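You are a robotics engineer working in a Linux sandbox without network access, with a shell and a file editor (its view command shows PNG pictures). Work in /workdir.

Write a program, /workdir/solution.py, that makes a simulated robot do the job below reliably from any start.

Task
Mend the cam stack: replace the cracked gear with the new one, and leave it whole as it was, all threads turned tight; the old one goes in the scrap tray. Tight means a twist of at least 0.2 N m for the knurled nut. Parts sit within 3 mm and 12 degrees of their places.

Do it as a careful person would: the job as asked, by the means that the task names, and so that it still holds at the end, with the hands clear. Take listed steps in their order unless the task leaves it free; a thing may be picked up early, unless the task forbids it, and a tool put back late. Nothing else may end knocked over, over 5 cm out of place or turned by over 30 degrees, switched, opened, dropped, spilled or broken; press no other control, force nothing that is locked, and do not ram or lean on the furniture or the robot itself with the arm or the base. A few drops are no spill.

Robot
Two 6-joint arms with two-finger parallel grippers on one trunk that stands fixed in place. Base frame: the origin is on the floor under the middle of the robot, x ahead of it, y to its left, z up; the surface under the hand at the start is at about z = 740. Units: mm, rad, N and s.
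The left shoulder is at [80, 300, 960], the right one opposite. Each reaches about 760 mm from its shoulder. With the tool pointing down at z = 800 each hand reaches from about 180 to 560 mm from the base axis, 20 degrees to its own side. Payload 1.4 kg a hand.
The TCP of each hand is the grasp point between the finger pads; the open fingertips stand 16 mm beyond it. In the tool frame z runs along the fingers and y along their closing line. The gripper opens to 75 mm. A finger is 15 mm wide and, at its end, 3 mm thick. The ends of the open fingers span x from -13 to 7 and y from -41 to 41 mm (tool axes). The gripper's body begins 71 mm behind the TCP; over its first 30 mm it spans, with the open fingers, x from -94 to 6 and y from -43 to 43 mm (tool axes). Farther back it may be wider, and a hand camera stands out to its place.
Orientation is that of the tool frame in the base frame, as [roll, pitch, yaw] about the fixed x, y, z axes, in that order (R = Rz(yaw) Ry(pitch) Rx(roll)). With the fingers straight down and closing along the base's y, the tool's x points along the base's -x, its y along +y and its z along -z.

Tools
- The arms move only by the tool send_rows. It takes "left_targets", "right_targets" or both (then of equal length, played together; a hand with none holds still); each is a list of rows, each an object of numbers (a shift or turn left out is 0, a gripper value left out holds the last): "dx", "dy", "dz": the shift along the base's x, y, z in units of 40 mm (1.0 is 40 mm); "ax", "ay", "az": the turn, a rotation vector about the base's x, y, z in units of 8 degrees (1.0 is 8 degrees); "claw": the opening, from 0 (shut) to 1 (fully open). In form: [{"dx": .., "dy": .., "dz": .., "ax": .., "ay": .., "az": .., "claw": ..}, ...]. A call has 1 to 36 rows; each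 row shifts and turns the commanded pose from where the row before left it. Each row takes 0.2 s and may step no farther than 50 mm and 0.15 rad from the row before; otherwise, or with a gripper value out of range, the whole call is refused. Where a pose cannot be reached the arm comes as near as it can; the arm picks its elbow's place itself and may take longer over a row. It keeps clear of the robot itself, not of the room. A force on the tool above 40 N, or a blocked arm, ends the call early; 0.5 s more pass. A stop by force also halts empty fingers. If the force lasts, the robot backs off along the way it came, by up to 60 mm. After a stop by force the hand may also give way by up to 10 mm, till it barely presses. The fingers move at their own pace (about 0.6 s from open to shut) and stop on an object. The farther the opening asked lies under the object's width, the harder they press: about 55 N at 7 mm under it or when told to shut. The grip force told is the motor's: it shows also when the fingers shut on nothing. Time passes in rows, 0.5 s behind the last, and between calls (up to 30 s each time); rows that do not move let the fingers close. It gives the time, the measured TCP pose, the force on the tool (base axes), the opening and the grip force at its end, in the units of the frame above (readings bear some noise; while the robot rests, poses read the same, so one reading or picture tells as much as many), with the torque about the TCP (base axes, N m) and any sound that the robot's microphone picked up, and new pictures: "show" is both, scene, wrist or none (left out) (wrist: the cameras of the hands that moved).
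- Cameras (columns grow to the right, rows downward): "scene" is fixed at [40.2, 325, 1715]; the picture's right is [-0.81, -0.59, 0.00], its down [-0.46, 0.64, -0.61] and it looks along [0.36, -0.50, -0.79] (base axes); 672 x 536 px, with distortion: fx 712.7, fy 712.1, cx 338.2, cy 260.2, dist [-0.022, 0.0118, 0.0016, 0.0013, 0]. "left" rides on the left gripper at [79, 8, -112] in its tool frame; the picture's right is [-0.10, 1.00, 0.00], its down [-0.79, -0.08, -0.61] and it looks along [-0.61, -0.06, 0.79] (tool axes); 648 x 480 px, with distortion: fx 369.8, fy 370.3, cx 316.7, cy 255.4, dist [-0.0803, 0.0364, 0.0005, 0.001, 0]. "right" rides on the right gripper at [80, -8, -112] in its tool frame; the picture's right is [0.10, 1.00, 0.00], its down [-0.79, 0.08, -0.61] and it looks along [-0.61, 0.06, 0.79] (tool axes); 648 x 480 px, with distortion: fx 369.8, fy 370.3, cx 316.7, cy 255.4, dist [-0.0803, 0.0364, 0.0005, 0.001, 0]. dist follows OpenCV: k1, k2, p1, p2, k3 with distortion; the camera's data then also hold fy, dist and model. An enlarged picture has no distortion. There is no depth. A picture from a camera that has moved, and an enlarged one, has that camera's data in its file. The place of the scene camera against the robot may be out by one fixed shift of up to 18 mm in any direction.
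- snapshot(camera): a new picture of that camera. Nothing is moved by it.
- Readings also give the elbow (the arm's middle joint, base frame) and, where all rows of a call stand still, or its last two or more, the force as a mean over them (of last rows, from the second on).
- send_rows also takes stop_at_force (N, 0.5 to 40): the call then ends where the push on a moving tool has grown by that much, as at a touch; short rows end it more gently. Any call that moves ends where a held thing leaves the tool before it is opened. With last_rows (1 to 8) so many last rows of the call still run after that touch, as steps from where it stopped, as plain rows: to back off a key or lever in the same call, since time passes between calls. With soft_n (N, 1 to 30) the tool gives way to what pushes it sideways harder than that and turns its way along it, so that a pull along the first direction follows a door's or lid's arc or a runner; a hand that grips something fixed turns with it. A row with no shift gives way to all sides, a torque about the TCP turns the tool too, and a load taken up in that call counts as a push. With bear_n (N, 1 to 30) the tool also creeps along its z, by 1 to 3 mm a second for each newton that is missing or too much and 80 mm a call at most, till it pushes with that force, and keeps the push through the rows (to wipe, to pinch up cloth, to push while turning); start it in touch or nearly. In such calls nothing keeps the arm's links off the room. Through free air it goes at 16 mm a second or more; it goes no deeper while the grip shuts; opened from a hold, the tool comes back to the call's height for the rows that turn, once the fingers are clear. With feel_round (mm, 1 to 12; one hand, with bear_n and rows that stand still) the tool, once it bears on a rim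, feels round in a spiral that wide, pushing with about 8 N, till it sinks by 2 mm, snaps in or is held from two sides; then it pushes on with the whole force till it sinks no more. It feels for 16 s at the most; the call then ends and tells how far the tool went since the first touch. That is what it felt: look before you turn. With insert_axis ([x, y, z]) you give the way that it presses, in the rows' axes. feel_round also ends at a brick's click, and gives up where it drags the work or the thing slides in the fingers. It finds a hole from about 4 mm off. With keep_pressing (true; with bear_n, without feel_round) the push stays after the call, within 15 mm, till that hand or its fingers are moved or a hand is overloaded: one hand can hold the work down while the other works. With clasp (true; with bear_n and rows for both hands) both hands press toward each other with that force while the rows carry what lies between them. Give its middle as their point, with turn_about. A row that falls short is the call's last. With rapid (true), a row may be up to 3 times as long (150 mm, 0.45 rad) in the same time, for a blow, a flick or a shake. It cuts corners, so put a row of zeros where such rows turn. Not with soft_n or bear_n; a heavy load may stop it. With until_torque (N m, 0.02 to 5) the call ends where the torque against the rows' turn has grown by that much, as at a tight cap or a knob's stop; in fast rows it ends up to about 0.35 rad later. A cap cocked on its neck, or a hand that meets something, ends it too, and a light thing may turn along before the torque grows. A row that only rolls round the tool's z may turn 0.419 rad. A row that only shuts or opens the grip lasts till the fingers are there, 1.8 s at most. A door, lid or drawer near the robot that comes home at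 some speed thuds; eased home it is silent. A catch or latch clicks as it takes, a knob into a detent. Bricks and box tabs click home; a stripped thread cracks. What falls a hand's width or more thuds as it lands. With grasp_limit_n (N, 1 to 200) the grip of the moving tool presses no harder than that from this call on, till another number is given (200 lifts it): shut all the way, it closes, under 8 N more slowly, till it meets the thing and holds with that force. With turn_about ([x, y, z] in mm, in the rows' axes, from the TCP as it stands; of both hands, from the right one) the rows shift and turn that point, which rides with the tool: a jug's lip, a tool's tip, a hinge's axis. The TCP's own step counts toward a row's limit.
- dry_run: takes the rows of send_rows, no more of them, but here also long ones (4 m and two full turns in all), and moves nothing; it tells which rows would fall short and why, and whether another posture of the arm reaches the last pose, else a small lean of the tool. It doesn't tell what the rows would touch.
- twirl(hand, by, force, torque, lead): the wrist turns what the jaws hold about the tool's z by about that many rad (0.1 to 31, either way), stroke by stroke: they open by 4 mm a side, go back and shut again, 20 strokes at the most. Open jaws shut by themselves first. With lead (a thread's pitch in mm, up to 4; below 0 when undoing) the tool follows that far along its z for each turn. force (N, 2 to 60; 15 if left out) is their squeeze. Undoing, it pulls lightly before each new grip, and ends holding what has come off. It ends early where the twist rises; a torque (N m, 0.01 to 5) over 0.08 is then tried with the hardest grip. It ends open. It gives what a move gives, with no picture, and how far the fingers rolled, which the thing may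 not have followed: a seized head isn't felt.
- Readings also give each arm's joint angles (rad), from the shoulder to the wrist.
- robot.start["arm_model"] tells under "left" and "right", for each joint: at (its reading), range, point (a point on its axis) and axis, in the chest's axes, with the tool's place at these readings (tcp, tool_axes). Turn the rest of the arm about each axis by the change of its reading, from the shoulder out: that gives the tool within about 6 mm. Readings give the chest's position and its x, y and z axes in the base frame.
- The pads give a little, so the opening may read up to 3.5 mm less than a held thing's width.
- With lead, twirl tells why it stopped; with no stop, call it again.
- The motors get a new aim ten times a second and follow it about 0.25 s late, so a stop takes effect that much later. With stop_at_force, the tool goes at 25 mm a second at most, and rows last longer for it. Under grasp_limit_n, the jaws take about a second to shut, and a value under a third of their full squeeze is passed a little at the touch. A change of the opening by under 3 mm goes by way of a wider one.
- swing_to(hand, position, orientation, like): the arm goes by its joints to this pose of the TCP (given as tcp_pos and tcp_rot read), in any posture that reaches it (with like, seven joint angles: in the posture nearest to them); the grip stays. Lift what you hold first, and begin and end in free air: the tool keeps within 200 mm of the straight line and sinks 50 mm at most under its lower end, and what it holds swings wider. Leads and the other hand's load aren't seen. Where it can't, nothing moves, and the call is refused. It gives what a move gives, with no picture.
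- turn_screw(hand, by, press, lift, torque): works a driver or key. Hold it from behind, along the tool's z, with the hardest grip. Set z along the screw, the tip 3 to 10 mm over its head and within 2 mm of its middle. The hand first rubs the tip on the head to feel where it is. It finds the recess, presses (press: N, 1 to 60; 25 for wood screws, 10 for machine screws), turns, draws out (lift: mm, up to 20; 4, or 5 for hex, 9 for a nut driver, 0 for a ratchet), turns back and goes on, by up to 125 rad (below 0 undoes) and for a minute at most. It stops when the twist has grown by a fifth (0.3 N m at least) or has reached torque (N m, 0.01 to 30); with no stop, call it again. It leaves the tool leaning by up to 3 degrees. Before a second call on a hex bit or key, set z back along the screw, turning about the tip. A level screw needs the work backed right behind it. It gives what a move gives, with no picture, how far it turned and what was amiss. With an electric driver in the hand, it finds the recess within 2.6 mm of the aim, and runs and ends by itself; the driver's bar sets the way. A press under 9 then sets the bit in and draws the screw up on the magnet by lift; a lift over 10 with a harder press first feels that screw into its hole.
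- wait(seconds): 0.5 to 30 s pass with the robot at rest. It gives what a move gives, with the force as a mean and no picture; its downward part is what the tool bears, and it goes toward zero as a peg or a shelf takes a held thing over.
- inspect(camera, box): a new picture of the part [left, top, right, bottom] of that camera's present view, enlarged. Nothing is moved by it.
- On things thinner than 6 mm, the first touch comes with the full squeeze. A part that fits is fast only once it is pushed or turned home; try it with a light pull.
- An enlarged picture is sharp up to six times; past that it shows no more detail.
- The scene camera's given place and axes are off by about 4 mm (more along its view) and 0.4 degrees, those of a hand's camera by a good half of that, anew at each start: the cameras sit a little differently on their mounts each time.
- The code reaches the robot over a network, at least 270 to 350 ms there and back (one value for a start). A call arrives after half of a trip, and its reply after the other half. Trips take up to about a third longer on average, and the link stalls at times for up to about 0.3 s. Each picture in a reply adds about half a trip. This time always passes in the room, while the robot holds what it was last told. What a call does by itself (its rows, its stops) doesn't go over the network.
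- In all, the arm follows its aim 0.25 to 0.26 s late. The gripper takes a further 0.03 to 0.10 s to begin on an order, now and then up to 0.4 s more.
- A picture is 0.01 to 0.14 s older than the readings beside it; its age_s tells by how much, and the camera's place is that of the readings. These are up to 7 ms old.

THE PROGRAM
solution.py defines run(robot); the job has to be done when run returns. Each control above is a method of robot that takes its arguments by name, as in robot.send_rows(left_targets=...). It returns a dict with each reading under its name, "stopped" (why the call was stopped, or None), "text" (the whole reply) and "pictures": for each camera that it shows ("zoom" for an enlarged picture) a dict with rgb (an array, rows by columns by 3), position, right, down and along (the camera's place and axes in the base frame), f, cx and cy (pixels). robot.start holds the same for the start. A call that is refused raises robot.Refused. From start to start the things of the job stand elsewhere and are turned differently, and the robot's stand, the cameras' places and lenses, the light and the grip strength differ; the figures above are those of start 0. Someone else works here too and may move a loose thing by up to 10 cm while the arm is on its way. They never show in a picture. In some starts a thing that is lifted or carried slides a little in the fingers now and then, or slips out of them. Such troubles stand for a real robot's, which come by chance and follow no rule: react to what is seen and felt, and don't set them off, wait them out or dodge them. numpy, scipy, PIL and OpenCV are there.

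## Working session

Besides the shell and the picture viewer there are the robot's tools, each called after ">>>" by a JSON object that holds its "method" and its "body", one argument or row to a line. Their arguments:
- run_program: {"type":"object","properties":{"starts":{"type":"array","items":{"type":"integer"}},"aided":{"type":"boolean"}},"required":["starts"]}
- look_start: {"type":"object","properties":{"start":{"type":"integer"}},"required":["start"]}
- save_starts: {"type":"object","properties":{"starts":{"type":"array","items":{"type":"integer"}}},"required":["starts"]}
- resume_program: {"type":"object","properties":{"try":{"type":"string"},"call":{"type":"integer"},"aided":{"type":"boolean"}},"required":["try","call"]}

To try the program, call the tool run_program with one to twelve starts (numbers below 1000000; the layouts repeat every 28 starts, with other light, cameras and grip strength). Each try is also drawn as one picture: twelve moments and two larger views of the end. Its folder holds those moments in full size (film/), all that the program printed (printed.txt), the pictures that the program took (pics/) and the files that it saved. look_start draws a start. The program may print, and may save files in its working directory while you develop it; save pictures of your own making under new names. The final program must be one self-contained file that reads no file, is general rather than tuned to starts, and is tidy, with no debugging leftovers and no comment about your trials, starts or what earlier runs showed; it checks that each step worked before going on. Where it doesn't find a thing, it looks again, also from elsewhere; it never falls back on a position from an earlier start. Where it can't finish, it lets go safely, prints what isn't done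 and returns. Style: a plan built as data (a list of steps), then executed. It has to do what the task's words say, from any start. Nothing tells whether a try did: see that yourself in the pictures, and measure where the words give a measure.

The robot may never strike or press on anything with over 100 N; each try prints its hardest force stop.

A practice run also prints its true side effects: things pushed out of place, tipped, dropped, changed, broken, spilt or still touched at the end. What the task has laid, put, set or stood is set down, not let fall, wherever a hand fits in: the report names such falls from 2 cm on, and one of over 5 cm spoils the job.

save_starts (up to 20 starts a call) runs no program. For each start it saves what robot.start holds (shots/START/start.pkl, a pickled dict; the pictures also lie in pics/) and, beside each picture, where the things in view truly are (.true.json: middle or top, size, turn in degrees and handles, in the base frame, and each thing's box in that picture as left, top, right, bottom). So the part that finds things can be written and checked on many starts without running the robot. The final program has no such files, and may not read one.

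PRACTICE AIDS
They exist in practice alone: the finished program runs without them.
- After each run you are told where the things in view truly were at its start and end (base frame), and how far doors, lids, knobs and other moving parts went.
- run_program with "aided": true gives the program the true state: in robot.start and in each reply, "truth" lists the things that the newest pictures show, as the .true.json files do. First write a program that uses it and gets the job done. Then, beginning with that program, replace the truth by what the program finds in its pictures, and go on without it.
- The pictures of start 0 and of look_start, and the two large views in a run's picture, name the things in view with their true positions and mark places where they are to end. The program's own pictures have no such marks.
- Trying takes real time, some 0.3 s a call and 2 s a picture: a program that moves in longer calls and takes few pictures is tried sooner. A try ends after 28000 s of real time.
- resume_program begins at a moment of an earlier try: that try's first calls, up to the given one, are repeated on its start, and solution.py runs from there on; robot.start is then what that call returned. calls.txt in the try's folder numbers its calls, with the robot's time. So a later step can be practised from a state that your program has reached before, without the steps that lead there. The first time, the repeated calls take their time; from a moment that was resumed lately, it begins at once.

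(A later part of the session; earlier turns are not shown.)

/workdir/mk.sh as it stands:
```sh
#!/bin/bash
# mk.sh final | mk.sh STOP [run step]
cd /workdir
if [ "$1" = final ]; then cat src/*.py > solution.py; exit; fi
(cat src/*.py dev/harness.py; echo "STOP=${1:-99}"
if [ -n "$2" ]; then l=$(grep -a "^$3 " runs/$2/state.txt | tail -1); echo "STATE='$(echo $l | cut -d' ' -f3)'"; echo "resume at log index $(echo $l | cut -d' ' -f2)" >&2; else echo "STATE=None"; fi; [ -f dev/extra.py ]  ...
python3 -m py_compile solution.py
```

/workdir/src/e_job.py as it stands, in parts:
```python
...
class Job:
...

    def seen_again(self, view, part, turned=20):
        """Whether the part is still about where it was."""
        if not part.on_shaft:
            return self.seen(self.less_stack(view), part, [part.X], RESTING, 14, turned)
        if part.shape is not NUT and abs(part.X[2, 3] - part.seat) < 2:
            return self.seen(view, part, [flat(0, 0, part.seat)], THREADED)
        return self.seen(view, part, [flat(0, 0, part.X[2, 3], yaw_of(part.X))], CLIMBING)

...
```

>>> {"method": "resume_program", "body": {
  "try": "022_start78",
  "call": 239,
  "aided": true
}}

```text
start 78: the program ran to its end; ended at 529 s after 69 calls; force stops 0; side effects: none; picture: runs/024_start78/film.png
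truly, at the start (base frame, mm): new gear middle [599.0, -154.0, 748.0], turned 32.0 degrees; pattern cam middle [464.0, -180.0, 795.0], turned -90.0 degrees; pattern cam middle [464.0, -181.0, 805.0], turned -90.0 degrees; pattern cam middle [464.0, -180.0, 815.0], turned -90.0 degrees; pattern cam middle [464.0, -180.0, 825.0], turned -90.0 degrees; pattern cam middle [464.0, -180.0, 835.0], turned -90.0 degrees; pattern cam middle [464.0, -181.0, 845.0], turned -90.0 degrees; pressure plate middle [464.0, -180.0, 854.0], turned -90.0 degrees; knurled nut middle [464.0, -180.0, 865.0], turned -90.0 degrees; cracked gear middle [464.0, -180.0, 782.0], turned -90.0 degrees; scrap top [502.0, -13.0, 744.0], turned 57.0 degrees; top end bell middle [449.0, 200.0, 764.0], turned -90.0 degrees; thick washer middle [419.0, 93.0, 744.0], turned -90.0 degrees; studded end bell middle [424.0, 515.0, 800.0], turned -90.0 degrees; thumb nut middle [549.0, 260.0, 747.0], turned -90.0 degrees; thumb nut middle [549.0, 200.0, 747.0], turned -90.0 degrees
truly, at the end (base frame, mm): new gear middle [464.0, -180.0, 782.0], turned -90.0 degrees; pattern cam middle [464.0, -181.0, 795.0], turned -90.0 degrees; pattern cam middle [345.0, -206.0, 745.0], turned -90.0 degrees; pattern cam middle [465.0, -358.0, 745.0], turned -92.0 degrees; pattern cam middle [327.0, -357.0, 745.0], turned -91.0 degrees; pattern cam middle [463.0, -290.0, 745.0], turned -91.0 degrees; pattern cam middle [343.0, -274.0, 745.0], turned -88.0 degrees; pressure plate middle [395.0, -339.0, 744.0], turned -80.0 degrees; knurled nut middle [394.0, -289.0, 747.0], turned -169.0 degrees; cracked gear middle [503.0, -13.0, 752.0], turned -104.0 degrees; scrap top [502.0, -13.0, 744.0], turned 57.0 degrees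; scrap tray middle [502.0, -13.0, 751.0], turned 57.0 degrees; thick washer middle [474.0, 93.0, 744.0], turned -90.0 degrees; thick washer middle [419.0, 93.0, 744.0], turned -90.0 degrees; brush cartridge middle [549.0, 85.0, 750.0], turned -90.0 degrees; cam stack leaflet middle [758.0, -294.0, 873.0], turned -93.0 degrees
END t 528 wall 556
```

```bash
cd /workdir && sed -i 's/def seen_again(self, view, part, turned=20)/def seen_again(self, view, part, turned=180)/' src/e_job.py && sed -n 1,75p runs/024_start78/out.txt | cut -c1-200
```

```text
=== 14 fit the new gear  call 0 t 426 wall 442
  1 t429 send n13   -> tip [135.2  28.1 818. ] h 60.6 lean 24.1 lead [ 0.8 -1.4 -3.3] gap 66.8 F [-7. -1. -1.] Mz 0.00 
  2 t431 send n3   -> tip [136.4  26.6 792.6] h 61.1 lean 24.4 lead [-1.7 -2.2 -8.2] gap 66.8 F [5. 2. 1.] Mz 0.00 
  3 look
       learn base y [-0.1  0.3  0.3] [0.1 0.7] n 31 share 0.70 tip moved [-0.   0.1 -0.1] 
       learn y [-0.4 -0.1 -3. ] [0.8 0.3] n 360 share 0.82 tip moved [ 0.2 -0.9  1.2] 
     new gear rest spot 0.72 n 360 share 0.82 [135.1  23.4 755.9] [  0.2   0.1 122.3] d [-0.3 -2.7 -0.1] TRUE off [ 0.1 -2.6 -0.1] yaw 0 tilt 0
  4 t434 send n7   -> tip [136.6  21.8 747.4] h 54.8 lean 22.0 lead [-1.5 -0.6 -4. ] gap 66.8 F [ 5.  2. -1.] Mz -0.02 
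  5 t435 send n3   -> tip [137.2  22.9 750.5] h 55.1 lean 21.9 lead [-1.4 -1.   1.1] gap 66.8 F [ 8.  1. -1.] Mz 0.01 
  6 t436 send n2   -> tip [132.8  23.3 746.8] h 55.0 lean 21.5 lead [-0.5 -0.4  2. ] gap 66.8 F [ 2.  1. -1.] Mz 0.01 
  7 t438 send n2   -> tip [134.5  23.8 748.9] h 55.1 lean 21.8 lead [ 1.6 -1.   4.2] gap 66.8 F [ 2.  0. -0.] Mz 0.01 
  8 t440 send n3 claw 0 {'grasp_limit_n': 35} -> tip [135.3  24.5 751. ] h 55.1 lean 21.8 lead [-0.7 -1.5 -2. ] gap 50.8 F [-1. -1.  1.] Mz 0.00 
  9 look
       learn base y [0.4 0.7 1. ] [-0.  -0.4] n 36 share 0.77 tip moved [-0.6  0.3 -1.5] 
       learn y [ 2.9 -1.7 -2.2] [ 1. -1.] n 247 share 0.70 tip moved [ 0.3 -1.   1.4] 
     new gear rest spot 0.39 n 247 share 0.70 [134.7  25.  755.8] [  0.5  -0.3 122.5] d [-0.5  1.5 -0.1] TRUE off [ 0.6 -1.  -0.2] yaw -1 tilt 1
  10 t445 send n16   -> tip [  81.7 -109.1  792.4] h -34.2 lean 21.1 lead [-1. -4.  3.] gap 50.8 F [ 3.  0. -0.] Mz 0.02 
  11 t446 send n2   -> tip [  79.4 -116.4  795.2] h -35.3 lean 22.2 lead [ 0.5 -3.6  3.6] gap 50.8 F [ 2.  0. -1.] Mz 0.04 
  12 look
     new gear held spot 0.64 n 283 share 0.77 [  79.9 -115.8  799.5] [ 0.6 -0.2 31.9] d [ 0.   0.  -0.1] TRUE off [-0.1  0.3 -0.5] yaw -0 tilt 1
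     free [  68. -110.] True
  13 t448 send n3   -> tip [  67.8 -110.9  786.1] h -35.1 lean 21.5 lead [-0.8 -1.6  3.7] gap 50.8 F [ 2.  0. -0.] Mz 0.01 
  14 t449 send n2   -> tip [  65.5 -108.8  776.9] h -34.9 lean 22.5 lead [-0.  -3.4  1.5] gap 50.8 F [ 1.  0. -1.] Mz 0.01 
  15 t451 send n5   -> tip [  68.1 -109.7  753. ] h -35.1 lean 23.1 lead [-2.  -3.6 -3.1] gap 50.8 F [0. 0. 0.] Mz -0.02 
  16 t452 send n2   -> tip [  68.1 -110.1  751.1] h -35.0 lean 22.7 lead [-1.6 -3.  -2.1] gap 50.8 F [-1.  1.  1.] Mz 0.00 
  17 t454 send n2 claw 67  -> tip [  68.4 -110.   751.2] h -35.0 lean 22.7 lead [-1.9 -3.2 -2.2] gap 67.0 F [-1.  0. -0.] Mz -0.02 
  18 t456 send n4   -> tip [  66.1 -111.2  791.4] h -35.0 lean 22.8 lead [ 1.5 -3.6  3.3] gap 67.0 F [-0.  0. -0.] Mz -0.05 
  19 look
       learn base y [ 0.3 -1.2  0.4] [0. 0.] n 26 share 0.76 tip moved [-0.2  1.1 -0.4] 
       learn y [-0.2 -0.6 -1.4] [-0.3 -0. ] n 357 share 0.81 tip moved [-0.1  0.   0.2] 
     new gear rest spot 0.86 n 357 share 0.81 [  67.9 -109.6  755.9] [-0.1  0.  31.9] d [-1.   0.  -0.1] TRUE off [-0.1  0.4 -0.1] yaw -0 tilt 0
  20 t459 send n7   -> tip [  69.3 -106.   792.8] h -5.2 lean 10.0 lead [-1.2 -3.  -2.7] gap 67.0 F [-7.  0.  1.] Mz -0.02 
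  21 t460 send n2   -> tip [  69.1 -109.4  790.1] h -4.8 lean 10.3 lead [-1.7 -3.1  0.5] gap 67.0 F [ 1. -0. -0.] Mz 0.05 
  22 look
       learn base y [-1.2  0.2 -0.6] [-1.   0.5] n 30 share 0.56 tip moved [ 0.6 -0.6  0.6] 
       learn y [ 0.  -0.7 -0.3] [-0.1  0.2] n 325 share 0.77 tip moved [-0. -0.  0.] 
     new gear rest spot 0.89 n 325 share 0.77 [  68.1 -110.2  755.9] [-0.2  0.1 32. ] d [ 0.2 -0.6 -0. ] TRUE off [ 0.1 -0.2 -0.1] yaw 0 tilt 0
  23 t463 send n7   -> tip [  66.5 -111.8  750.5] h -5.2 lean 10.0 lead [-2.7 -3.4 -5.6] gap 67.0 F [ 1. -0.  0.] Mz -0.03 
  24 t464 send n2   -> tip [  66.8 -110.4  746.5] h -5.1 lean 9.6 lead [-0.  -2.4 -1.4] gap 67.0 F [-5. -1.  0.] Mz 0.01 
  25 t465 send n2   -> tip [  69.3 -109.9  748.5] h -5.0 lean 9.9 lead [-0.1 -3.1  3.5] gap 67.0 F [ 2. -0. -1.] Mz 0.03 
  26 t466 send n2   -> tip [  67.5 -110.1  750.5] h -4.9 lean 10.2 lead [ 0.3 -2.9  2.2] gap 67.0 F [2. 0. 0.] Mz -0.07 
  27 t469 send n3 claw 0 {'grasp_limit_n': 35} -> tip [  68.7 -109.7  752. ] h -5.0 lean 10.3 lead [-1.1 -2.1 -1.3] gap 50.3 F [-2.  0.  0.] Mz 0.00 
  28 look
       learn base y [-0.1  0.1 -0. ] [-0.3  0.1] n 49 share 0.84 tip moved [-0.  -0.2 -0. ] 
       learn y [ 2.1  0.  -0.6] [-0.3  0.1] n 282 share 0.76 tip moved [-0.1 -0.   0.1] 
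     new gear rest spot 0.74 n 282 share 0.76 [  69.4 -109.2  755.9] [-0.3  0.1 31.9] d [ 1.3  1.1 -0. ] TRUE off [ 0.4 -0.2 -1.1] yaw -0 tilt 0
  29 t472 send n11   -> tip [ -0.8   2.5 891.3] h -36.5 lean 9.4 lead [-0.6 -2.6  2.6] gap 50.3 F [ 0. -0. -1.] Mz 0.01 
  30 t474 send n2   -> tip [ -1.8   0.5 893.8] h -37.2 lean 10.0 lead [ 0.2 -3.8  3.1] gap 50.3 F [ 1.  0. -1.] Mz 0.00 
  31 look
     new gear held spot 0.85 n 313 share 0.81 [ -0.9   0.7 897.5] [ 0.4  0.4 -0.2] d [ 0.  -0.  -0.2] TRUE off [ 1.1 -1.2 -1.5] yaw -0 tilt 1
       learn base y [ 0.7 -0.9  0.5] [-0.  -0.2] n 105 share 0.83 tip moved [-0.4  0.8 -0.4] 
  32 t476 send n2   -> tip [ -1.2  -0.5 890.6] h -37.1 lean 10.4 lead [ 0.2 -3.4  1.9] gap 50.3 F [-1. -0. -0.] Mz 0.00 
  33 t477 send n2   -> tip [ -1.   -0.5 890.7] h -37.1 lean 10.4 lead [ 0.2 -3.1  0.8] gap 50.3 F [-0.  0. -2.] Mz -0.04 
  34 t478 send n2   -> tip [  0.1  -0.1 889.6] h -36.9 lean 10.7 lead [-0.8 -3.4  0.8] gap 50.3 F [ 1. -0.  1.] Mz -0.01 
  35 t479 send n2   -> tip [ -0.4  -1.1 889.2] h -37.1 lean 10.8 lead [-2.  -2.9  1.2] gap 50.3 F [ 2.  1. -0.] Mz -0.02 
  36 look
     new gear held spot 0.82 n 304 share 0.80 [  0.2  -0.7 892.9] [-0.1 -0.1  0. ] d [ 0.1 -0.  -0.1] TRUE off [ 0.2 -0.7 -2.1] yaw 0 tilt 0
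       learn base y [-0.3  0.1  0.1] [0.1 0. ] n 106 share 0.84 tip moved [ 0.1 -0.   0. ] 
  37 t481 send n2   -> tip [ -0.7  -0.3 889.8] h -37.2 lean 10.6 lead [-0.9 -2.5 -2.2] gap 50.3 F [1. 1. 0.] Mz 0.00 
  38 look
     new gear held spot 0.84 n 314 share 0.82 [ -0.2  -0.2 892.8] [ 0.   0.  -0.1] d [ 0.  -0.  -0.1] TRUE off [ 0.8 -0.2 -2.2] yaw -0 tilt 0
       learn base y [-0.2  0.3  0. ] [ 0.2 -0.2] n 104 share 0.83 tip moved [ 0.1 -0.2  0.1] 
  39 t483 send n4   -> tip [ -1.3  -0.7 880. ] h -37.2 lean 10.5 lead [-1.4 -2.2 -3.8] gap 50.3 F [-4. -1. -0.] Mz 0.01 
  40 t485 send n5   -> tip [ -1.   -0.5 864.6] h -36.9 lean 10.6 lead [-1.5 -2.2 -3.6] gap 50.3 F [-0.  0.  1.] Mz 0.00 
  41 t487 send n3   -> tip [ -0.7  -0.2 854.3] h -37.3 lean 10.6 lead [-1.9 -2.  -3.2] gap 50.3 F [ 0. -1. -0.] Mz 0.00 
  42 t489 send n9   -> tip [ -0.2  -0.2 795.2] h -37.0 lean 10.4 lead [-3.4 -2.8 -4.5] gap 50.3 F [0. 0. 0.] Mz -0.03 
  43 t490 send n2   -> tip [ -0.3  -0.4 792.5] h -37.3 lean 10.7 lead [-2.4 -2.2  1.3] gap 50.3 F [ 1. -0.  0.] Mz -0.01 
  44 t492 send n2 claw 67  -> tip [ -1.4  -0.5 792.5] h -37.2 lean 10.5 lead [-1.3 -2.1  1.3] gap 67.1 F [ 0.  0. -1.] Mz -0.01 
  45 t493 send n3   -> tip [ -0.2  -0.2 805.9] h -37.3 lean 10.5 lead [-1.2 -2.1  3.3] gap 67.1 F [-1.  0. -0.] Mz 0.02 
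  46 look
       learn base y [-0.3 -0.3  1.1] [ 0.5 -0.1] n 126 share 0.86 tip moved [-0.   0.3 -0.4] 
       learn y [-0.1  0.7 -0. ] [ 0.1 -0.4] n 309 share 0.88 tip moved [-0.1 -0.2  0. ] 
     new gear climb spot 0.79 n 309 share 0.88 [  0.1   0.2 789.5] [ 0.1 -0.3 -0.1] d [ 0.1  0.2 -0.5] TRUE off [ 0.2  0.3 -0.5] yaw -0 tilt 0
=== 15 fit cam 1  call 46 t 493 wall 519
  47 t497 send n10   -> tip [ -66.  -224.9  887.2] h -35.0 lean 9.5 lead [-1.9 -2.2 -1.1] gap 67.1 F [ 3. -2.  1.] Mz 0.01 
```

```bash
cd /workdir && ./mk.sh 99
```

```text
(no output)
```

>>> {"method": "run_program", "body": {
  "starts": [84,87,89,90,94,95,98,99,100,102,103,107],
  "aided": true
}}

```text
start 84: the program ran to its end; ended at 928 s after 554 calls; force stops 0; side effects: none; picture: runs/025_start84/film.png
truly, at the start (base frame, mm): new gear middle [368.0, -72.0, 748.0], turned 138.0 degrees; pattern cam middle [464.0, -130.0, 795.0], turned -90.0 degrees; pattern cam middle [464.0, -131.0, 805.0], turned -90.0 degrees; pattern cam middle [464.0, -130.0, 815.0], turned -90.0 degrees; pattern cam middle [464.0, -130.0, 825.0], turned -90.0 degrees; pattern cam middle [464.0, -130.0, 835.0], turned -90.0 degrees; pattern cam middle [464.0, -131.0, 845.0], turned -90.0 degrees; pressure plate middle [464.0, -130.0, 854.0], turned -90.0 degrees; knurled nut middle [464.0, -130.0, 865.0], turned -90.0 degrees; cracked gear middle [464.0, -130.0, 782.0], turned -90.0 degrees; scrap top [488.0, 38.0, 744.0], turned -65.0 degrees; top end bell middle [449.0, 250.0, 764.0], turned -90.0 degrees; thick washer middle [419.0, 143.0, 744.0], turned -90.0 degrees; thick washer middle [474.0, 143.0, 744.0], turned -90.0 degrees; thumb nut middle [549.0, 310.0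, 747.0], turned -90.0 degrees; thumb nut middle [549.0, 250.0, 747.0], turned -90.0 degrees
truly, at the end (base frame, mm): new gear middle [464.0, -130.0, 782.0], turned -90.0 degrees; pattern cam middle [464.0, -130.0, 795.0], turned -90.0 degrees; pattern cam middle [464.0, -131.0, 805.0], turned -90.0 degrees; pattern cam middle [464.0, -129.0, 815.0], turned -89.0 degrees; pattern cam middle [464.0, -130.0, 825.0], turned -89.0 degrees; pattern cam middle [464.0, -129.0, 835.0], turned -90.0 degrees; pattern cam middle [464.0, -130.0, 845.0], turned -90.0 degrees; pressure plate middle [464.0, -130.0, 854.0], turned -72.0 degrees; knurled nut middle [464.0, -130.0, 865.0], turned -105.0 degrees; cracked gear middle [489.0, 37.0, 752.0], turned -90.0 degrees; scrap top [488.0, 38.0, 744.0], turned -65.0 degrees; top end bell middle [449.0, 250.0, 764.0], turned -90.0 degrees; scrap tray middle [488.0, 38.0, 751.0], turned -65.0 degrees; thick washer middle [419.0, 143.0, 744.0], turned -90.0 degrees; thumb nut middle [549.0, 310.0, 747.0], turned -90.0 degrees; studded end bell middle [424.0, 565.0, 800.0], turned -90.0 degrees
TIGHT -105 -72 -90 -90 -89 -89 -90 -90 -90 xyz 0,0,865 0,0,854 0,0,845 0,1,835
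STRAIGHT -105 -72 -90 -90 -89 -89 -90 -90 -90 xyz 0,0,865 0,0,854 0,0,845 0,1,835
The cam stack is mended.
END t 928 wall 1358

start 87: the program ran to its end; ended at 985 s after 572 calls; force stops 0; side effects: none; picture: runs/025_start87/film.png
truly, at the start (base frame, mm): new gear middle [351.0, -78.0, 748.0], turned 30.0 degrees; pattern cam middle [464.0, -80.0, 795.0], turned -90.0 degrees; pattern cam middle [464.0, -81.0, 805.0], turned -90.0 degrees; pattern cam middle [464.0, -80.0, 815.0], turned -90.0 degrees; pattern cam middle [464.0, -80.0, 825.0], turned -90.0 degrees; pattern cam middle [464.0, -80.0, 835.0], turned -90.0 degrees; pattern cam middle [464.0, -81.0, 845.0], turned -90.0 degrees; pressure plate middle [464.0, -80.0, 854.0], turned -90.0 degrees; knurled nut middle [464.0, -80.0, 865.0], turned -90.0 degrees; cracked gear middle [464.0, -80.0, 782.0], turned -90.0 degrees; scrap top [520.0, 93.0, 744.0], turned 103.0 degrees; top end bell middle [449.0, 300.0, 764.0], turned -90.0 degrees; thick washer middle [419.0, 193.0, 744.0], turned -90.0 degrees; thick washer middle [474.0, 193.0, 744.0], turned -90.0 degrees; thumb nut middle [549.0, 300.0, 747.0], turned -90.0 degrees; brush cartridge middle [549.0, 240.0, 750.0], turned -90.0 degrees
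truly, at the end (base frame, mm): new gear middle [464.0, -80.0, 782.0], turned -90.0 degrees; pattern cam middle [464.0, -80.0, 795.0], turned -90.0 degrees; pattern cam middle [464.0, -82.0, 805.0], turned -90.0 degrees; pattern cam middle [464.0, -80.0, 815.0], turned -90.0 degrees; pattern cam middle [465.0, -80.0, 825.0], turned -90.0 degrees; pattern cam middle [464.0, -80.0, 835.0], turned -90.0 degrees; pattern cam middle [465.0, -81.0, 845.0], turned -90.0 degrees; pressure plate middle [464.0, -80.0, 854.0], turned -81.0 degrees; knurled nut middle [464.0, -80.0, 865.0], turned -110.0 degrees; cracked gear middle [522.0, 94.0, 752.0], turned -89.0 degrees; scrap top [520.0, 93.0, 744.0], turned 103.0 degrees; top end bell middle [449.0, 300.0, 764.0], turned -90.0 degrees; thick washer middle [419.0, 193.0, 744.0], turned -90.0 degrees; thick washer middle [474.0, 193.0, 744.0], turned -90.0 degrees; scrap tray middle [520.0, 93.0, 751.0], turned 103.0 degrees; thumb nut middle [549.0, 360.0, 747.0], turned -90.0 degrees
TIGHT -110 -81 -90 -90 -90 -90 -90 -90 -90 xyz 0,0,865 0,0,854 1,-1,845 0,0,835
STRAIGHT -110 -81 -90 -90 -90 -90 -90 -90 -90 xyz 0,0,865 0,0,854 1,-1,845 0,0,835
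The cam stack is mended.
END t 985 wall 1388

start 89: the program ran to its end; ended at 1051 s after 612 calls; force stops 0; side effects: none; picture: runs/025_start89/film.png
truly, at the start (base frame, mm): new gear middle [316.0, 49.0, 748.0], turned 124.0 degrees; pattern cam middle [464.0, -80.0, 795.0], turned -90.0 degrees; pattern cam middle [464.0, -81.0, 805.0], turned -90.0 degrees; pattern cam middle [464.0, -80.0, 815.0], turned -90.0 degrees; pattern cam middle [464.0, -80.0, 825.0], turned -90.0 degrees; pattern cam middle [464.0, -80.0, 835.0], turned -90.0 degrees; pattern cam middle [464.0, -81.0, 845.0], turned -90.0 degrees; pressure plate middle [464.0, -80.0, 854.0], turned -90.0 degrees; knurled nut middle [464.0, -80.0, 865.0], turned -90.0 degrees; cracked gear middle [464.0, -80.0, 782.0], turned -90.0 degrees; scrap top [531.0, 90.0, 744.0], turned -116.0 degrees; top end bell middle [449.0, 300.0, 764.0], turned -90.0 degrees; thick washer middle [419.0, 193.0, 744.0], turned -90.0 degrees; thick washer middle [474.0, 193.0, 744.0], turned -90.0 degrees; thumb nut middle [549.0, 300.0, 747.0], turned -90.0 degrees; brush cartridge middle [549.0, 240.0, 750.0], turned -90.0 degrees
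truly, at the end (base frame, mm): new gear middle [464.0, -80.0, 782.0], turned -91.0 degrees; pattern cam middle [464.0, -80.0, 795.0], turned -90.0 degrees; pattern cam middle [464.0, -82.0, 805.0], turned -90.0 degrees; pattern cam middle [464.0, -80.0, 815.0], turned -90.0 degrees; pattern cam middle [464.0, -80.0, 825.0], turned -90.0 degrees; pattern cam middle [464.0, -80.0, 835.0], turned -90.0 degrees; pattern cam middle [464.0, -81.0, 845.0], turned -90.0 degrees; pressure plate middle [464.0, -80.0, 854.0], turned -75.0 degrees; knurled nut middle [464.0, -80.0, 865.0], turned 4.0 degrees; cracked gear middle [532.0, 87.0, 752.0], turned -90.0 degrees; scrap top [531.0, 90.0, 744.0], turned -116.0 degrees; top end bell middle [449.0, 300.0, 764.0], turned -90.0 degrees; thick washer middle [419.0, 193.0, 744.0], turned -90.0 degrees; thick washer middle [474.0, 193.0, 744.0], turned -90.0 degrees; scrap tray middle [531.0, 90.0, 751.0], turned -116.0 degrees; thumb nut middle [549.0, 360.0, 747.0], turned -90.0 degrees
fit the pressure plate: the fingers came to the wrong height on the pressure plate
TIGHT 4 -75 -90 -90 -90 -90 -90 -90 -91 xyz 0,0,865 0,0,854 0,-1,845 0,0,835
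STRAIGHT 4 -75 -90 -90 -90 -90 -90 -90 -91 xyz 0,0,865 0,0,854 0,-1,845 0,0,835
The cam stack is mended.
END t 1050 wall 1428

start 90: the program ran to its end; ended at 1815 s after 974 calls; force stops 0; side effects: none; picture: runs/025_start90/film.png
truly, at the start (base frame, mm): new gear middle [366.0, 8.0, 748.0], turned -87.0 degrees; pattern cam middle [464.0, -80.0, 795.0], turned -90.0 degrees; pattern cam middle [464.0, -81.0, 805.0], turned -90.0 degrees; pattern cam middle [464.0, -80.0, 815.0], turned -90.0 degrees; pattern cam middle [464.0, -80.0, 825.0], turned -90.0 degrees; pattern cam middle [464.0, -80.0, 835.0], turned -90.0 degrees; pattern cam middle [464.0, -81.0, 845.0], turned -90.0 degrees; pressure plate middle [464.0, -80.0, 854.0], turned -90.0 degrees; knurled nut middle [464.0, -80.0, 865.0], turned -90.0 degrees; cracked gear middle [464.0, -80.0, 782.0], turned -90.0 degrees; scrap top [590.0, 5.0, 744.0], turned -63.0 degrees; top end bell middle [449.0, 300.0, 764.0], turned -90.0 degrees; thick washer middle [419.0, 193.0, 744.0], turned -90.0 degrees; thick washer middle [474.0, 193.0, 744.0], turned -90.0 degrees; thumb nut middle [549.0, 300.0, 747.0], turned -90.0 degrees; brush cartridge middle [549.0, 240.0, 750.0], turned -90.0 degrees
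truly, at the end (base frame, mm): new gear middle [465.0, -80.0, 782.0], turned -90.0 degrees; pattern cam middle [464.0, -80.0, 795.0], turned -90.0 degrees; pattern cam middle [464.0, -82.0, 805.0], turned -90.0 degrees; pattern cam middle [465.0, -80.0, 815.0], turned -90.0 degrees; pattern cam middle [464.0, -80.0, 825.0], turned -90.0 degrees; pattern cam middle [464.0, -80.0, 835.0], turned -90.0 degrees; pattern cam middle [464.0, -81.0, 845.0], turned -90.0 degrees; pressure plate middle [464.0, -80.0, 854.0], turned -80.0 degrees; knurled nut middle [464.0, -80.0, 865.0], turned -77.0 degrees; cracked gear middle [589.0, 3.0, 752.0], turned -89.0 degrees; scrap top [590.0, 5.0, 744.0], turned -63.0 degrees; top end bell middle [449.0, 300.0, 764.0], turned -90.0 degrees; thick washer middle [419.0, 193.0, 744.0], turned -90.0 degrees; thick washer middle [474.0, 193.0, 744.0], turned -90.0 degrees; scrap tray middle [590.0, 5.0, 751.0], turned -63.0 degrees; thumb nut middle [549.0, 360.0, 747.0], turned -90.0 degrees
unscrew the nut: the nut does not come off
unscrew the nut: the nut does not come off
TIGHT -77 -80 -90 -90 -90 -90 -90 -90 -90 xyz 0,0,865 0,0,854 0,-1,845 0,0,835
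STRAIGHT -77 -80 -90 -90 -90 -90 -90 -90 -90 xyz 0,0,865 0,0,854 0,-1,845 0,0,835
The cam stack is mended.
END t 1815 wall 2074

start 94: the program ran to its end; ended at 1085 s after 658 calls; force stops 0; side effects: none; picture: runs/025_start94/film.png
truly, at the start (base frame, mm): new gear middle [349.0, -2.0, 748.0], turned -137.0 degrees; pattern cam middle [464.0, -130.0, 795.0], turned -90.0 degrees; pattern cam middle [464.0, -131.0, 805.0], turned -90.0 degrees; pattern cam middle [464.0, -130.0, 815.0], turned -90.0 degrees; pattern cam middle [464.0, -130.0, 825.0], turned -90.0 degrees; pattern cam middle [464.0, -130.0, 835.0], turned -90.0 degrees; pattern cam middle [464.0, -131.0, 845.0], turned -90.0 degrees; pressure plate middle [464.0, -130.0, 854.0], turned -90.0 degrees; knurled nut middle [464.0, -130.0, 865.0], turned -90.0 degrees; cracked gear middle [464.0, -130.0, 782.0], turned -90.0 degrees; scrap top [526.0, 47.0, 744.0], turned -82.0 degrees; top end bell middle [449.0, 250.0, 764.0], turned -90.0 degrees; thick washer middle [419.0, 143.0, 744.0], turned -90.0 degrees; thick washer middle [474.0, 143.0, 744.0], turned -90.0 degrees; thumb nut middle [549.0, 310.0, 747.0], turned -90.0 degrees; thumb nut middle [549.0, 250.0, 747.0], turned -90.0 degrees
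truly, at the end (base frame, mm): new gear middle [464.0, -130.0, 782.0], turned -92.0 degrees; pattern cam middle [464.0, -130.0, 795.0], turned -91.0 degrees; pattern cam middle [464.0, -132.0, 805.0], turned -91.0 degrees; pattern cam middle [464.0, -130.0, 815.0], turned -91.0 degrees; pattern cam middle [465.0, -130.0, 825.0], turned -91.0 degrees; pattern cam middle [464.0, -130.0, 835.0], turned -96.0 degrees; pattern cam middle [464.0, -131.0, 845.0], turned -96.0 degrees; pressure plate middle [464.0, -130.0, 854.0], turned -132.0 degrees; knurled nut middle [464.0, -130.0, 864.0], turned 85.0 degrees; cracked gear middle [526.0, 44.0, 752.0], turned -90.0 degrees; scrap top [526.0, 47.0, 744.0], turned -82.0 degrees; top end bell middle [449.0, 250.0, 764.0], turned -90.0 degrees; thick washer middle [419.0, 143.0, 744.0], turned -90.0 degrees; scrap tray middle [526.0, 47.0, 751.0], turned -82.0 degrees; studded end bell middle [424.0, 565.0, 800.0], turned -90.0 degrees; thumb nut middle [549.0, 310.0, 747.0], turned -90.0 degrees
TIGHT 85 -140 -108 -102 -94 -92 -92 -91 -92 xyz 0,0,864 0,0,854 0,-2,845 0,0,835
TIGHT 85 -132 -96 -96 -91 -91 -91 -91 -92 xyz 0,0,864 0,0,854 0,-1,845 0,0,835
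STRAIGHT 85 -132 -96 -96 -91 -91 -91 -91 -92 xyz 0,0,864 0,0,854 0,-1,845 0,0,835
The cam stack is mended.
END t 1085 wall 1725

start 95: the program ran to its end; ended at 924 s after 553 calls; force stops 0; side effects: none; picture: runs/025_start95/film.png
truly, at the start (base frame, mm): new gear middle [318.0, -30.0, 748.0], turned 38.0 degrees; pattern cam middle [464.0, -80.0, 795.0], turned -90.0 degrees; pattern cam middle [464.0, -81.0, 805.0], turned -90.0 degrees; pattern cam middle [464.0, -80.0, 815.0], turned -90.0 degrees; pattern cam middle [464.0, -80.0, 825.0], turned -90.0 degrees; pattern cam middle [464.0, -80.0, 835.0], turned -90.0 degrees; pattern cam middle [464.0, -81.0, 845.0], turned -90.0 degrees; pressure plate middle [464.0, -80.0, 854.0], turned -90.0 degrees; knurled nut middle [464.0, -80.0, 865.0], turned -90.0 degrees; cracked gear middle [464.0, -80.0, 782.0], turned -90.0 degrees; scrap top [413.0, 93.0, 744.0], turned 178.0 degrees; top end bell middle [449.0, 300.0, 764.0], turned -90.0 degrees; thick washer middle [419.0, 193.0, 744.0], turned -90.0 degrees; thick washer middle [474.0, 193.0, 744.0], turned -90.0 degrees; scrap tray middle [413.0, 93.0, 751.0], turned 178.0 degrees; thumb nut middle [549.0, 300.0, 747.0], turned -90.0 degrees
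truly, at the end (base frame, mm): new gear middle [464.0, -80.0, 782.0], turned -90.0 degrees; pattern cam middle [464.0, -80.0, 795.0], turned -90.0 degrees; pattern cam middle [464.0, -81.0, 805.0], turned -89.0 degrees; pattern cam middle [464.0, -80.0, 815.0], turned -90.0 degrees; pattern cam middle [464.0, -80.0, 825.0], turned -90.0 degrees; pattern cam middle [464.0, -80.0, 835.0], turned -90.0 degrees; pattern cam middle [464.0, -81.0, 845.0], turned -90.0 degrees; pressure plate middle [464.0, -80.0, 854.0], turned -74.0 degrees; knurled nut middle [464.0, -80.0, 865.0], turned -64.0 degrees; cracked gear middle [414.0, 94.0, 752.0], turned -14.0 degrees; scrap top [413.0, 93.0, 744.0], turned 178.0 degrees; top end bell middle [449.0, 300.0, 764.0], turned -90.0 degrees; scrap tray middle [413.0, 93.0, 751.0], turned 178.0 degrees; thick washer middle [419.0, 193.0, 744.0], turned -90.0 degrees; thick washer middle [474.0, 193.0, 744.0], turned -90.0 degrees; thumb nut middle [549.0, 360.0, 747.0], turned -90.0 degrees
TIGHT -64 -74 -90 -90 -90 -90 -89 -90 -90 xyz 0,0,865 0,0,854 0,-1,845 0,0,835
STRAIGHT -64 -74 -90 -90 -90 -90 -89 -90 -90 xyz 0,0,865 0,0,854 0,-1,845 0,0,835
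The cam stack is mended.
END t 924 wall 1343

start 98: the program ran to its end; ended at 953 s after 548 calls; force stops 0; side effects: none; picture: runs/025_start98/film.png
truly, at the start (base frame, mm): new gear middle [374.0, -29.0, 748.0], turned 50.0 degrees; pattern cam middle [464.0, -80.0, 795.0], turned -90.0 degrees; pattern cam middle [464.0, -81.0, 805.0], turned -90.0 degrees; pattern cam middle [464.0, -80.0, 815.0], turned -90.0 degrees; pattern cam middle [464.0, -80.0, 825.0], turned -90.0 degrees; pattern cam middle [464.0, -80.0, 835.0], turned -90.0 degrees; pattern cam middle [464.0, -81.0, 845.0], turned -90.0 degrees; pressure plate middle [464.0, -80.0, 854.0], turned -90.0 degrees; knurled nut middle [464.0, -80.0, 865.0], turned -90.0 degrees; cracked gear middle [464.0, -80.0, 782.0], turned -90.0 degrees; scrap top [543.0, 38.0, 744.0], turned -124.0 degrees; top end bell middle [449.0, 300.0, 764.0], turned -90.0 degrees; thick washer middle [419.0, 193.0, 744.0], turned -90.0 degrees; thick washer middle [474.0, 193.0, 744.0], turned -90.0 degrees; thumb nut middle [549.0, 300.0, 747.0], turned -90.0 degrees; brush cartridge middle [549.0, 240.0, 750.0], turned -90.0 degrees
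truly, at the end (base frame, mm): new gear middle [464.0, -80.0, 782.0], turned -90.0 degrees; pattern cam middle [464.0, -80.0, 795.0], turned -90.0 degrees; pattern cam middle [464.0, -82.0, 805.0], turned -90.0 degrees; pattern cam middle [464.0, -80.0, 815.0], turned -90.0 degrees; pattern cam middle [464.0, -80.0, 825.0], turned -90.0 degrees; pattern cam middle [464.0, -80.0, 835.0], turned -90.0 degrees; pattern cam middle [464.0, -81.0, 845.0], turned -91.0 degrees; pressure plate middle [464.0, -80.0, 854.0], turned -77.0 degrees; knurled nut middle [464.0, -80.0, 865.0], turned -67.0 degrees; cracked gear middle [542.0, 37.0, 752.0], turned -104.0 degrees; scrap top [543.0, 38.0, 744.0], turned -124.0 degrees; top end bell middle [449.0, 300.0, 764.0], turned -90.0 degrees; thick washer middle [419.0, 193.0, 744.0], turned -90.0 degrees; scrap tray middle [543.0, 38.0, 751.0], turned -124.0 degrees; thick washer middle [474.0, 193.0, 744.0], turned -90.0 degrees; thumb nut middle [549.0, 360.0, 747.0], turned -90.0 degrees
TIGHT -67 -77 -91 -90 -90 -90 -90 -90 -90 xyz 0,0,865 0,0,854 0,-1,845 0,0,835
STRAIGHT -67 -77 -91 -90 -90 -90 -90 -90 -90 xyz 0,0,865 0,0,854 0,-1,845 0,0,835
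The cam stack is mended.
END t 953 wall 1392

start 99: the program ran to its end; ended at 1058 s after 625 calls; force stops 0; side effects: none; picture: runs/025_start99/film.png
truly, at the start (base frame, mm): new gear middle [438.0, -90.0, 748.0], turned 112.0 degrees; pattern cam middle [514.0, -180.0, 795.0], turned -90.0 degrees; pattern cam middle [514.0, -181.0, 805.0], turned -90.0 degrees; pattern cam middle [514.0, -180.0, 815.0], turned -90.0 degrees; pattern cam middle [514.0, -180.0, 825.0], turned -90.0 degrees; pattern cam middle [514.0, -180.0, 835.0], turned -90.0 degrees; pattern cam middle [514.0, -181.0, 845.0], turned -90.0 degrees; pressure plate middle [514.0, -180.0, 854.0], turned -90.0 degrees; knurled nut middle [514.0, -180.0, 865.0], turned -90.0 degrees; cracked gear middle [514.0, -180.0, 782.0], turned -90.0 degrees; scrap top [555.0, -33.0, 744.0], turned -78.0 degrees; top end bell middle [499.0, 200.0, 764.0], turned -90.0 degrees; thick washer middle [469.0, 93.0, 744.0], turned -90.0 degrees; studded end bell middle [474.0, 515.0, 800.0], turned -90.0 degrees; thumb nut middle [599.0, 260.0, 747.0], turned -90.0 degrees; thick washer middle [524.0, 93.0, 744.0], turned -90.0 degrees
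truly, at the end (base frame, mm): new gear middle [514.0, -180.0, 782.0], turned -90.0 degrees; pattern cam middle [514.0, -180.0, 795.0], turned -90.0 degrees; pattern cam middle [514.0, -182.0, 805.0], turned -90.0 degrees; pattern cam middle [514.0, -180.0, 815.0], turned -90.0 degrees; pattern cam middle [514.0, -180.0, 825.0], turned -90.0 degrees; pattern cam middle [514.0, -180.0, 835.0], turned -90.0 degrees; pattern cam middle [514.0, -181.0, 845.0], turned -90.0 degrees; pressure plate middle [514.0, -180.0, 854.0], turned -81.0 degrees; knurled nut middle [514.0, -180.0, 865.0], turned 115.0 degrees; cracked gear middle [560.0, -34.0, 752.0], turned -90.0 degrees; scrap top [555.0, -33.0, 744.0], turned -78.0 degrees; scrap tray middle [555.0, -33.0, 751.0], turned -78.0 degrees; top end bell middle [499.0, 200.0, 764.0], turned -90.0 degrees; studded end bell middle [474.0, 515.0, 800.0], turned -90.0 degrees; thick washer middle [469.0, 93.0, 744.0], turned -90.0 degrees; thumb nut middle [599.0, 260.0, 747.0], turned -90.0 degrees
set cam 4 aside: the green cam slipped from the fingers
TIGHT 115 -81 -90 -90 -90 -90 -90 -90 -90 xyz 0,0,865 0,0,854 0,-1,845 0,0,835
STRAIGHT 115 -81 -90 -90 -90 -90 -90 -90 -90 xyz 0,0,865 0,0,854 0,-1,845 0,0,835
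The cam stack is mended.
END t 1058 wall 1498

start 100: the program ran to its end; ended at 954 s after 567 calls; force stops 0; side effects: none; picture: runs/025_start100/film.png
truly, at the start (base frame, mm): new gear middle [408.0, 110.0, 748.0], turned 171.0 degrees; pattern cam middle [464.0, -80.0, 795.0], turned -90.0 degrees; pattern cam middle [464.0, -81.0, 805.0], turned -90.0 degrees; pattern cam middle [464.0, -80.0, 815.0], turned -90.0 degrees; pattern cam middle [464.0, -80.0, 825.0], turned -90.0 degrees; pattern cam middle [464.0, -80.0, 835.0], turned -90.0 degrees; pattern cam middle [464.0, -81.0, 845.0], turned -90.0 degrees; pressure plate middle [464.0, -80.0, 854.0], turned -90.0 degrees; knurled nut middle [464.0, -80.0, 865.0], turned -90.0 degrees; cracked gear middle [464.0, -80.0, 782.0], turned -90.0 degrees; scrap top [559.0, 43.0, 744.0], turned -107.0 degrees; top end bell middle [449.0, 300.0, 764.0], turned -90.0 degrees; thick washer middle [419.0, 193.0, 744.0], turned -90.0 degrees; thick washer middle [474.0, 193.0, 744.0], turned -90.0 degrees; thumb nut middle [549.0, 300.0, 747.0], turned -90.0 degrees; brush cartridge middle [549.0, 240.0, 750.0], turned -90.0 degrees
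truly, at the end (base frame, mm): new gear middle [464.0, -80.0, 782.0], turned -90.0 degrees; pattern cam middle [464.0, -80.0, 795.0], turned -90.0 degrees; pattern cam middle [464.0, -81.0, 805.0], turned -91.0 degrees; pattern cam middle [464.0, -80.0, 815.0], turned -90.0 degrees; pattern cam middle [464.0, -80.0, 825.0], turned -90.0 degrees; pattern cam middle [464.0, -80.0, 835.0], turned -90.0 degrees; pattern cam middle [464.0, -81.0, 845.0], turned -90.0 degrees; pressure plate middle [464.0, -80.0, 854.0], turned -77.0 degrees; knurled nut middle [464.0, -80.0, 865.0], turned -113.0 degrees; cracked gear middle [561.0, 43.0, 752.0], turned -89.0 degrees; scrap top [559.0, 43.0, 744.0], turned -107.0 degrees; top end bell middle [449.0, 300.0, 764.0], turned -90.0 degrees; thick washer middle [419.0, 193.0, 744.0], turned -90.0 degrees; scrap tray middle [559.0, 43.0, 751.0], turned -107.0 degrees; thick washer middle [474.0, 193.0, 744.0], turned -90.0 degrees; thumb nut middle [549.0, 360.0, 747.0], turned -90.0 degrees
TIGHT -113 -77 -90 -90 -90 -90 -91 -90 -90 xyz 0,0,865 0,0,854 0,-1,845 0,0,835
STRAIGHT -113 -77 -90 -90 -90 -90 -91 -90 -90 xyz 0,0,865 0,0,854 0,-1,845 0,0,835
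The cam stack is mended.
END t 954 wall 1380

start 102: the program ran to its end; ended at 1003 s after 572 calls; force stops 0; side effects: none; picture: runs/025_start102/film.png
truly, at the start (base frame, mm): new gear middle [448.0, -305.0, 748.0], turned 161.0 degrees; pattern cam middle [464.0, -180.0, 795.0], turned -90.0 degrees; pattern cam middle [464.0, -181.0, 805.0], turned -90.0 degrees; pattern cam middle [464.0, -180.0, 815.0], turned -90.0 degrees; pattern cam middle [464.0, -180.0, 825.0], turned -90.0 degrees; pattern cam middle [464.0, -180.0, 835.0], turned -90.0 degrees; pattern cam middle [464.0, -181.0, 845.0], turned -90.0 degrees; pressure plate middle [464.0, -180.0, 854.0], turned -90.0 degrees; knurled nut middle [464.0, -180.0, 865.0], turned -90.0 degrees; cracked gear middle [464.0, -180.0, 782.0], turned -90.0 degrees; scrap top [568.0, -23.0, 744.0], turned -97.0 degrees; top end bell middle [449.0, 200.0, 764.0], turned -90.0 degrees; studded end bell middle [424.0, 515.0, 800.0], turned -90.0 degrees; thick washer middle [419.0, 93.0, 744.0], turned -90.0 degrees; thumb nut middle [549.0, 260.0, 747.0], turned -90.0 degrees; thumb nut middle [549.0, 200.0, 747.0], turned -90.0 degrees
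truly, at the end (base frame, mm): new gear middle [464.0, -180.0, 782.0], turned -90.0 degrees; pattern cam middle [465.0, -180.0, 795.0], turned -90.0 degrees; pattern cam middle [464.0, -181.0, 805.0], turned -90.0 degrees; pattern cam middle [464.0, -180.0, 815.0], turned -90.0 degrees; pattern cam middle [464.0, -180.0, 825.0], turned -90.0 degrees; pattern cam middle [464.0, -180.0, 835.0], turned -90.0 degrees; pattern cam middle [465.0, -181.0, 845.0], turned -90.0 degrees; pressure plate middle [464.0, -180.0, 854.0], turned -82.0 degrees; knurled nut middle [464.0, -180.0, 865.0], turned -103.0 degrees; cracked gear middle [570.0, -22.0, 752.0], turned -89.0 degrees; scrap top [568.0, -23.0, 744.0], turned -97.0 degrees; top end bell middle [449.0, 200.0, 764.0], turned -90.0 degrees; studded end bell middle [424.0, 515.0, 800.0], turned -90.0 degrees; thumb nut middle [549.0, 260.0, 747.0], turned -90.0 degrees; scrap tray middle [568.0, -23.0, 751.0], turned -97.0 degrees; belt pulley middle [574.0, 330.0, 748.0], turned -90.0 degrees
put the nut on: the knurled nut slipped from the fingers
TIGHT -103 -82 -90 -90 -90 -90 -90 -90 -90 xyz 0,0,865 0,0,854 1,-1,845 0,0,835
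STRAIGHT -103 -82 -90 -90 -90 -90 -90 -90 -90 xyz 0,0,865 0,0,854 1,-1,845 0,0,835
The cam stack is mended.
END t 1002 wall 1458

start 103: the program ran to its end; ended at 1200 s after 701 calls; force stops 0; side effects: none; picture: runs/025_start103/film.png
truly, at the start (base frame, mm): new gear middle [437.0, 25.0, 748.0], turned -55.0 degrees; pattern cam middle [514.0, -180.0, 795.0], turned -90.0 degrees; pattern cam middle [514.0, -181.0, 805.0], turned -90.0 degrees; pattern cam middle [514.0, -180.0, 815.0], turned -90.0 degrees; pattern cam middle [514.0, -180.0, 825.0], turned -90.0 degrees; pattern cam middle [514.0, -180.0, 835.0], turned -90.0 degrees; pattern cam middle [514.0, -181.0, 845.0], turned -90.0 degrees; pressure plate middle [514.0, -180.0, 854.0], turned -90.0 degrees; knurled nut middle [514.0, -180.0, 865.0], turned -90.0 degrees; cracked gear middle [514.0, -180.0, 782.0], turned -90.0 degrees; scrap top [583.0, 3.0, 744.0], turned -86.0 degrees; top end bell middle [499.0, 200.0, 764.0], turned -90.0 degrees; thick washer middle [469.0, 93.0, 744.0], turned -90.0 degrees; studded end bell middle [474.0, 515.0, 800.0], turned -90.0 degrees; thumb nut middle [599.0, 260.0, 747.0], turned -90.0 degrees; thick washer middle [524.0, 93.0, 744.0], turned -90.0 degrees
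truly, at the end (base frame, mm): new gear middle [514.0, -180.0, 782.0], turned -92.0 degrees; pattern cam middle [514.0, -181.0, 795.0], turned -91.0 degrees; pattern cam middle [514.0, -182.0, 805.0], turned -91.0 degrees; pattern cam middle [515.0, -180.0, 815.0], turned -92.0 degrees; pattern cam middle [515.0, -180.0, 825.0], turned -92.0 degrees; pattern cam middle [514.0, -180.0, 835.0], turned -96.0 degrees; pattern cam middle [514.0, -181.0, 845.0], turned -96.0 degrees; pressure plate middle [514.0, -180.0, 854.0], turned 172.0 degrees; knurled nut middle [514.0, -180.0, 864.0], turned 21.0 degrees; cracked gear middle [586.0, 1.0, 752.0], turned -73.0 degrees; scrap top [583.0, 3.0, 744.0], turned -86.0 degrees; top end bell middle [499.0, 200.0, 764.0], turned -90.0 degrees; studded end bell middle [474.0, 515.0, 800.0], turned -90.0 degrees; scrap tray middle [583.0, 3.0, 751.0], turned -86.0 degrees; thick washer middle [469.0, 93.0, 744.0], turned -90.0 degrees; thumb nut middle [599.0, 260.0, 747.0], turned -90.0 degrees
set cam 4 aside: the fingers came to the wrong height on the green cam
set cam 1 aside: the fingers came to the wrong height on the red cam
TIGHT 21 164 -108 -102 -97 -95 -93 -92 -92 xyz 0,0,864 0,0,854 0,-2,845 0,0,835
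TIGHT 21 172 -96 -96 -92 -92 -91 -91 -92 xyz 0,0,864 0,0,854 0,-1,845 0,0,835
STRAIGHT 21 172 -96 -96 -92 -92 -91 -91 -92 xyz 0,0,864 0,0,854 0,-1,845 0,0,835
The cam stack is mended.
END t 1199 wall 1773

start 107: the program ran to its end; ended at 1107 s after 643 calls; force stops 0; side effects: none; picture: runs/025_start107/film.png
truly, at the start (base frame, mm): new gear middle [383.0, 73.0, 748.0], turned 137.0 degrees; pattern cam middle [464.0, -80.0, 795.0], turned -90.0 degrees; pattern cam middle [464.0, -81.0, 805.0], turned -90.0 degrees; pattern cam middle [464.0, -80.0, 815.0], turned -90.0 degrees; pattern cam middle [464.0, -80.0, 825.0], turned -90.0 degrees; pattern cam middle [464.0, -80.0, 835.0], turned -90.0 degrees; pattern cam middle [464.0, -81.0, 845.0], turned -90.0 degrees; pressure plate middle [464.0, -80.0, 854.0], turned -90.0 degrees; knurled nut middle [464.0, -80.0, 865.0], turned -90.0 degrees; cracked gear middle [464.0, -80.0, 782.0], turned -90.0 degrees; scrap top [538.0, 77.0, 744.0], turned -101.0 degrees; top end bell middle [449.0, 300.0, 764.0], turned -90.0 degrees; thick washer middle [419.0, 193.0, 744.0], turned -90.0 degrees; thick washer middle [474.0, 193.0, 744.0], turned -90.0 degrees; thumb nut middle [549.0, 300.0, 747.0], turned -90.0 degrees; thumb nut middle [549.0, 360.0, 747.0], turned -90.0 degrees
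truly, at the end (base frame, mm): new gear middle [464.0, -80.0, 782.0], turned -91.0 degrees; pattern cam middle [464.0, -80.0, 795.0], turned -90.0 degrees; pattern cam middle [464.0, -82.0, 805.0], turned -90.0 degrees; pattern cam middle [464.0, -80.0, 815.0], turned -90.0 degrees; pattern cam middle [464.0, -80.0, 825.0], turned -89.0 degrees; pattern cam middle [464.0, -80.0, 835.0], turned -90.0 degrees; pattern cam middle [464.0, -81.0, 845.0], turned -87.0 degrees; pressure plate middle [464.0, -80.0, 854.0], turned 156.0 degrees; knurled nut middle [464.0, -80.0, 864.0], turned 91.0 degrees; cracked gear middle [542.0, 77.0, 752.0], turned -74.0 degrees; scrap top [538.0, 77.0, 744.0], turned -101.0 degrees; top end bell middle [449.0, 300.0, 764.0], turned -90.0 degrees; thick washer middle [419.0, 193.0, 744.0], turned -90.0 degrees; thick washer middle [474.0, 193.0, 744.0], turned -90.0 degrees; scrap tray middle [538.0, 77.0, 751.0], turned -101.0 degrees; thumb nut middle [549.0, 360.0, 747.0], turned -90.0 degrees
TIGHT 71 135 -108 -102 -93 -92 -92 -92 -91 xyz 0,0,864 0,0,853 0,-2,845 0,0,835
straighten the cams: the fingers missed the nut
STRAIGHT 91 156 -87 -90 -89 -90 -90 -90 -91 xyz 0,0,864 0,0,854 0,-1,845 0,0,835
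The cam stack is mended.
END t 1107 wall 1703
```

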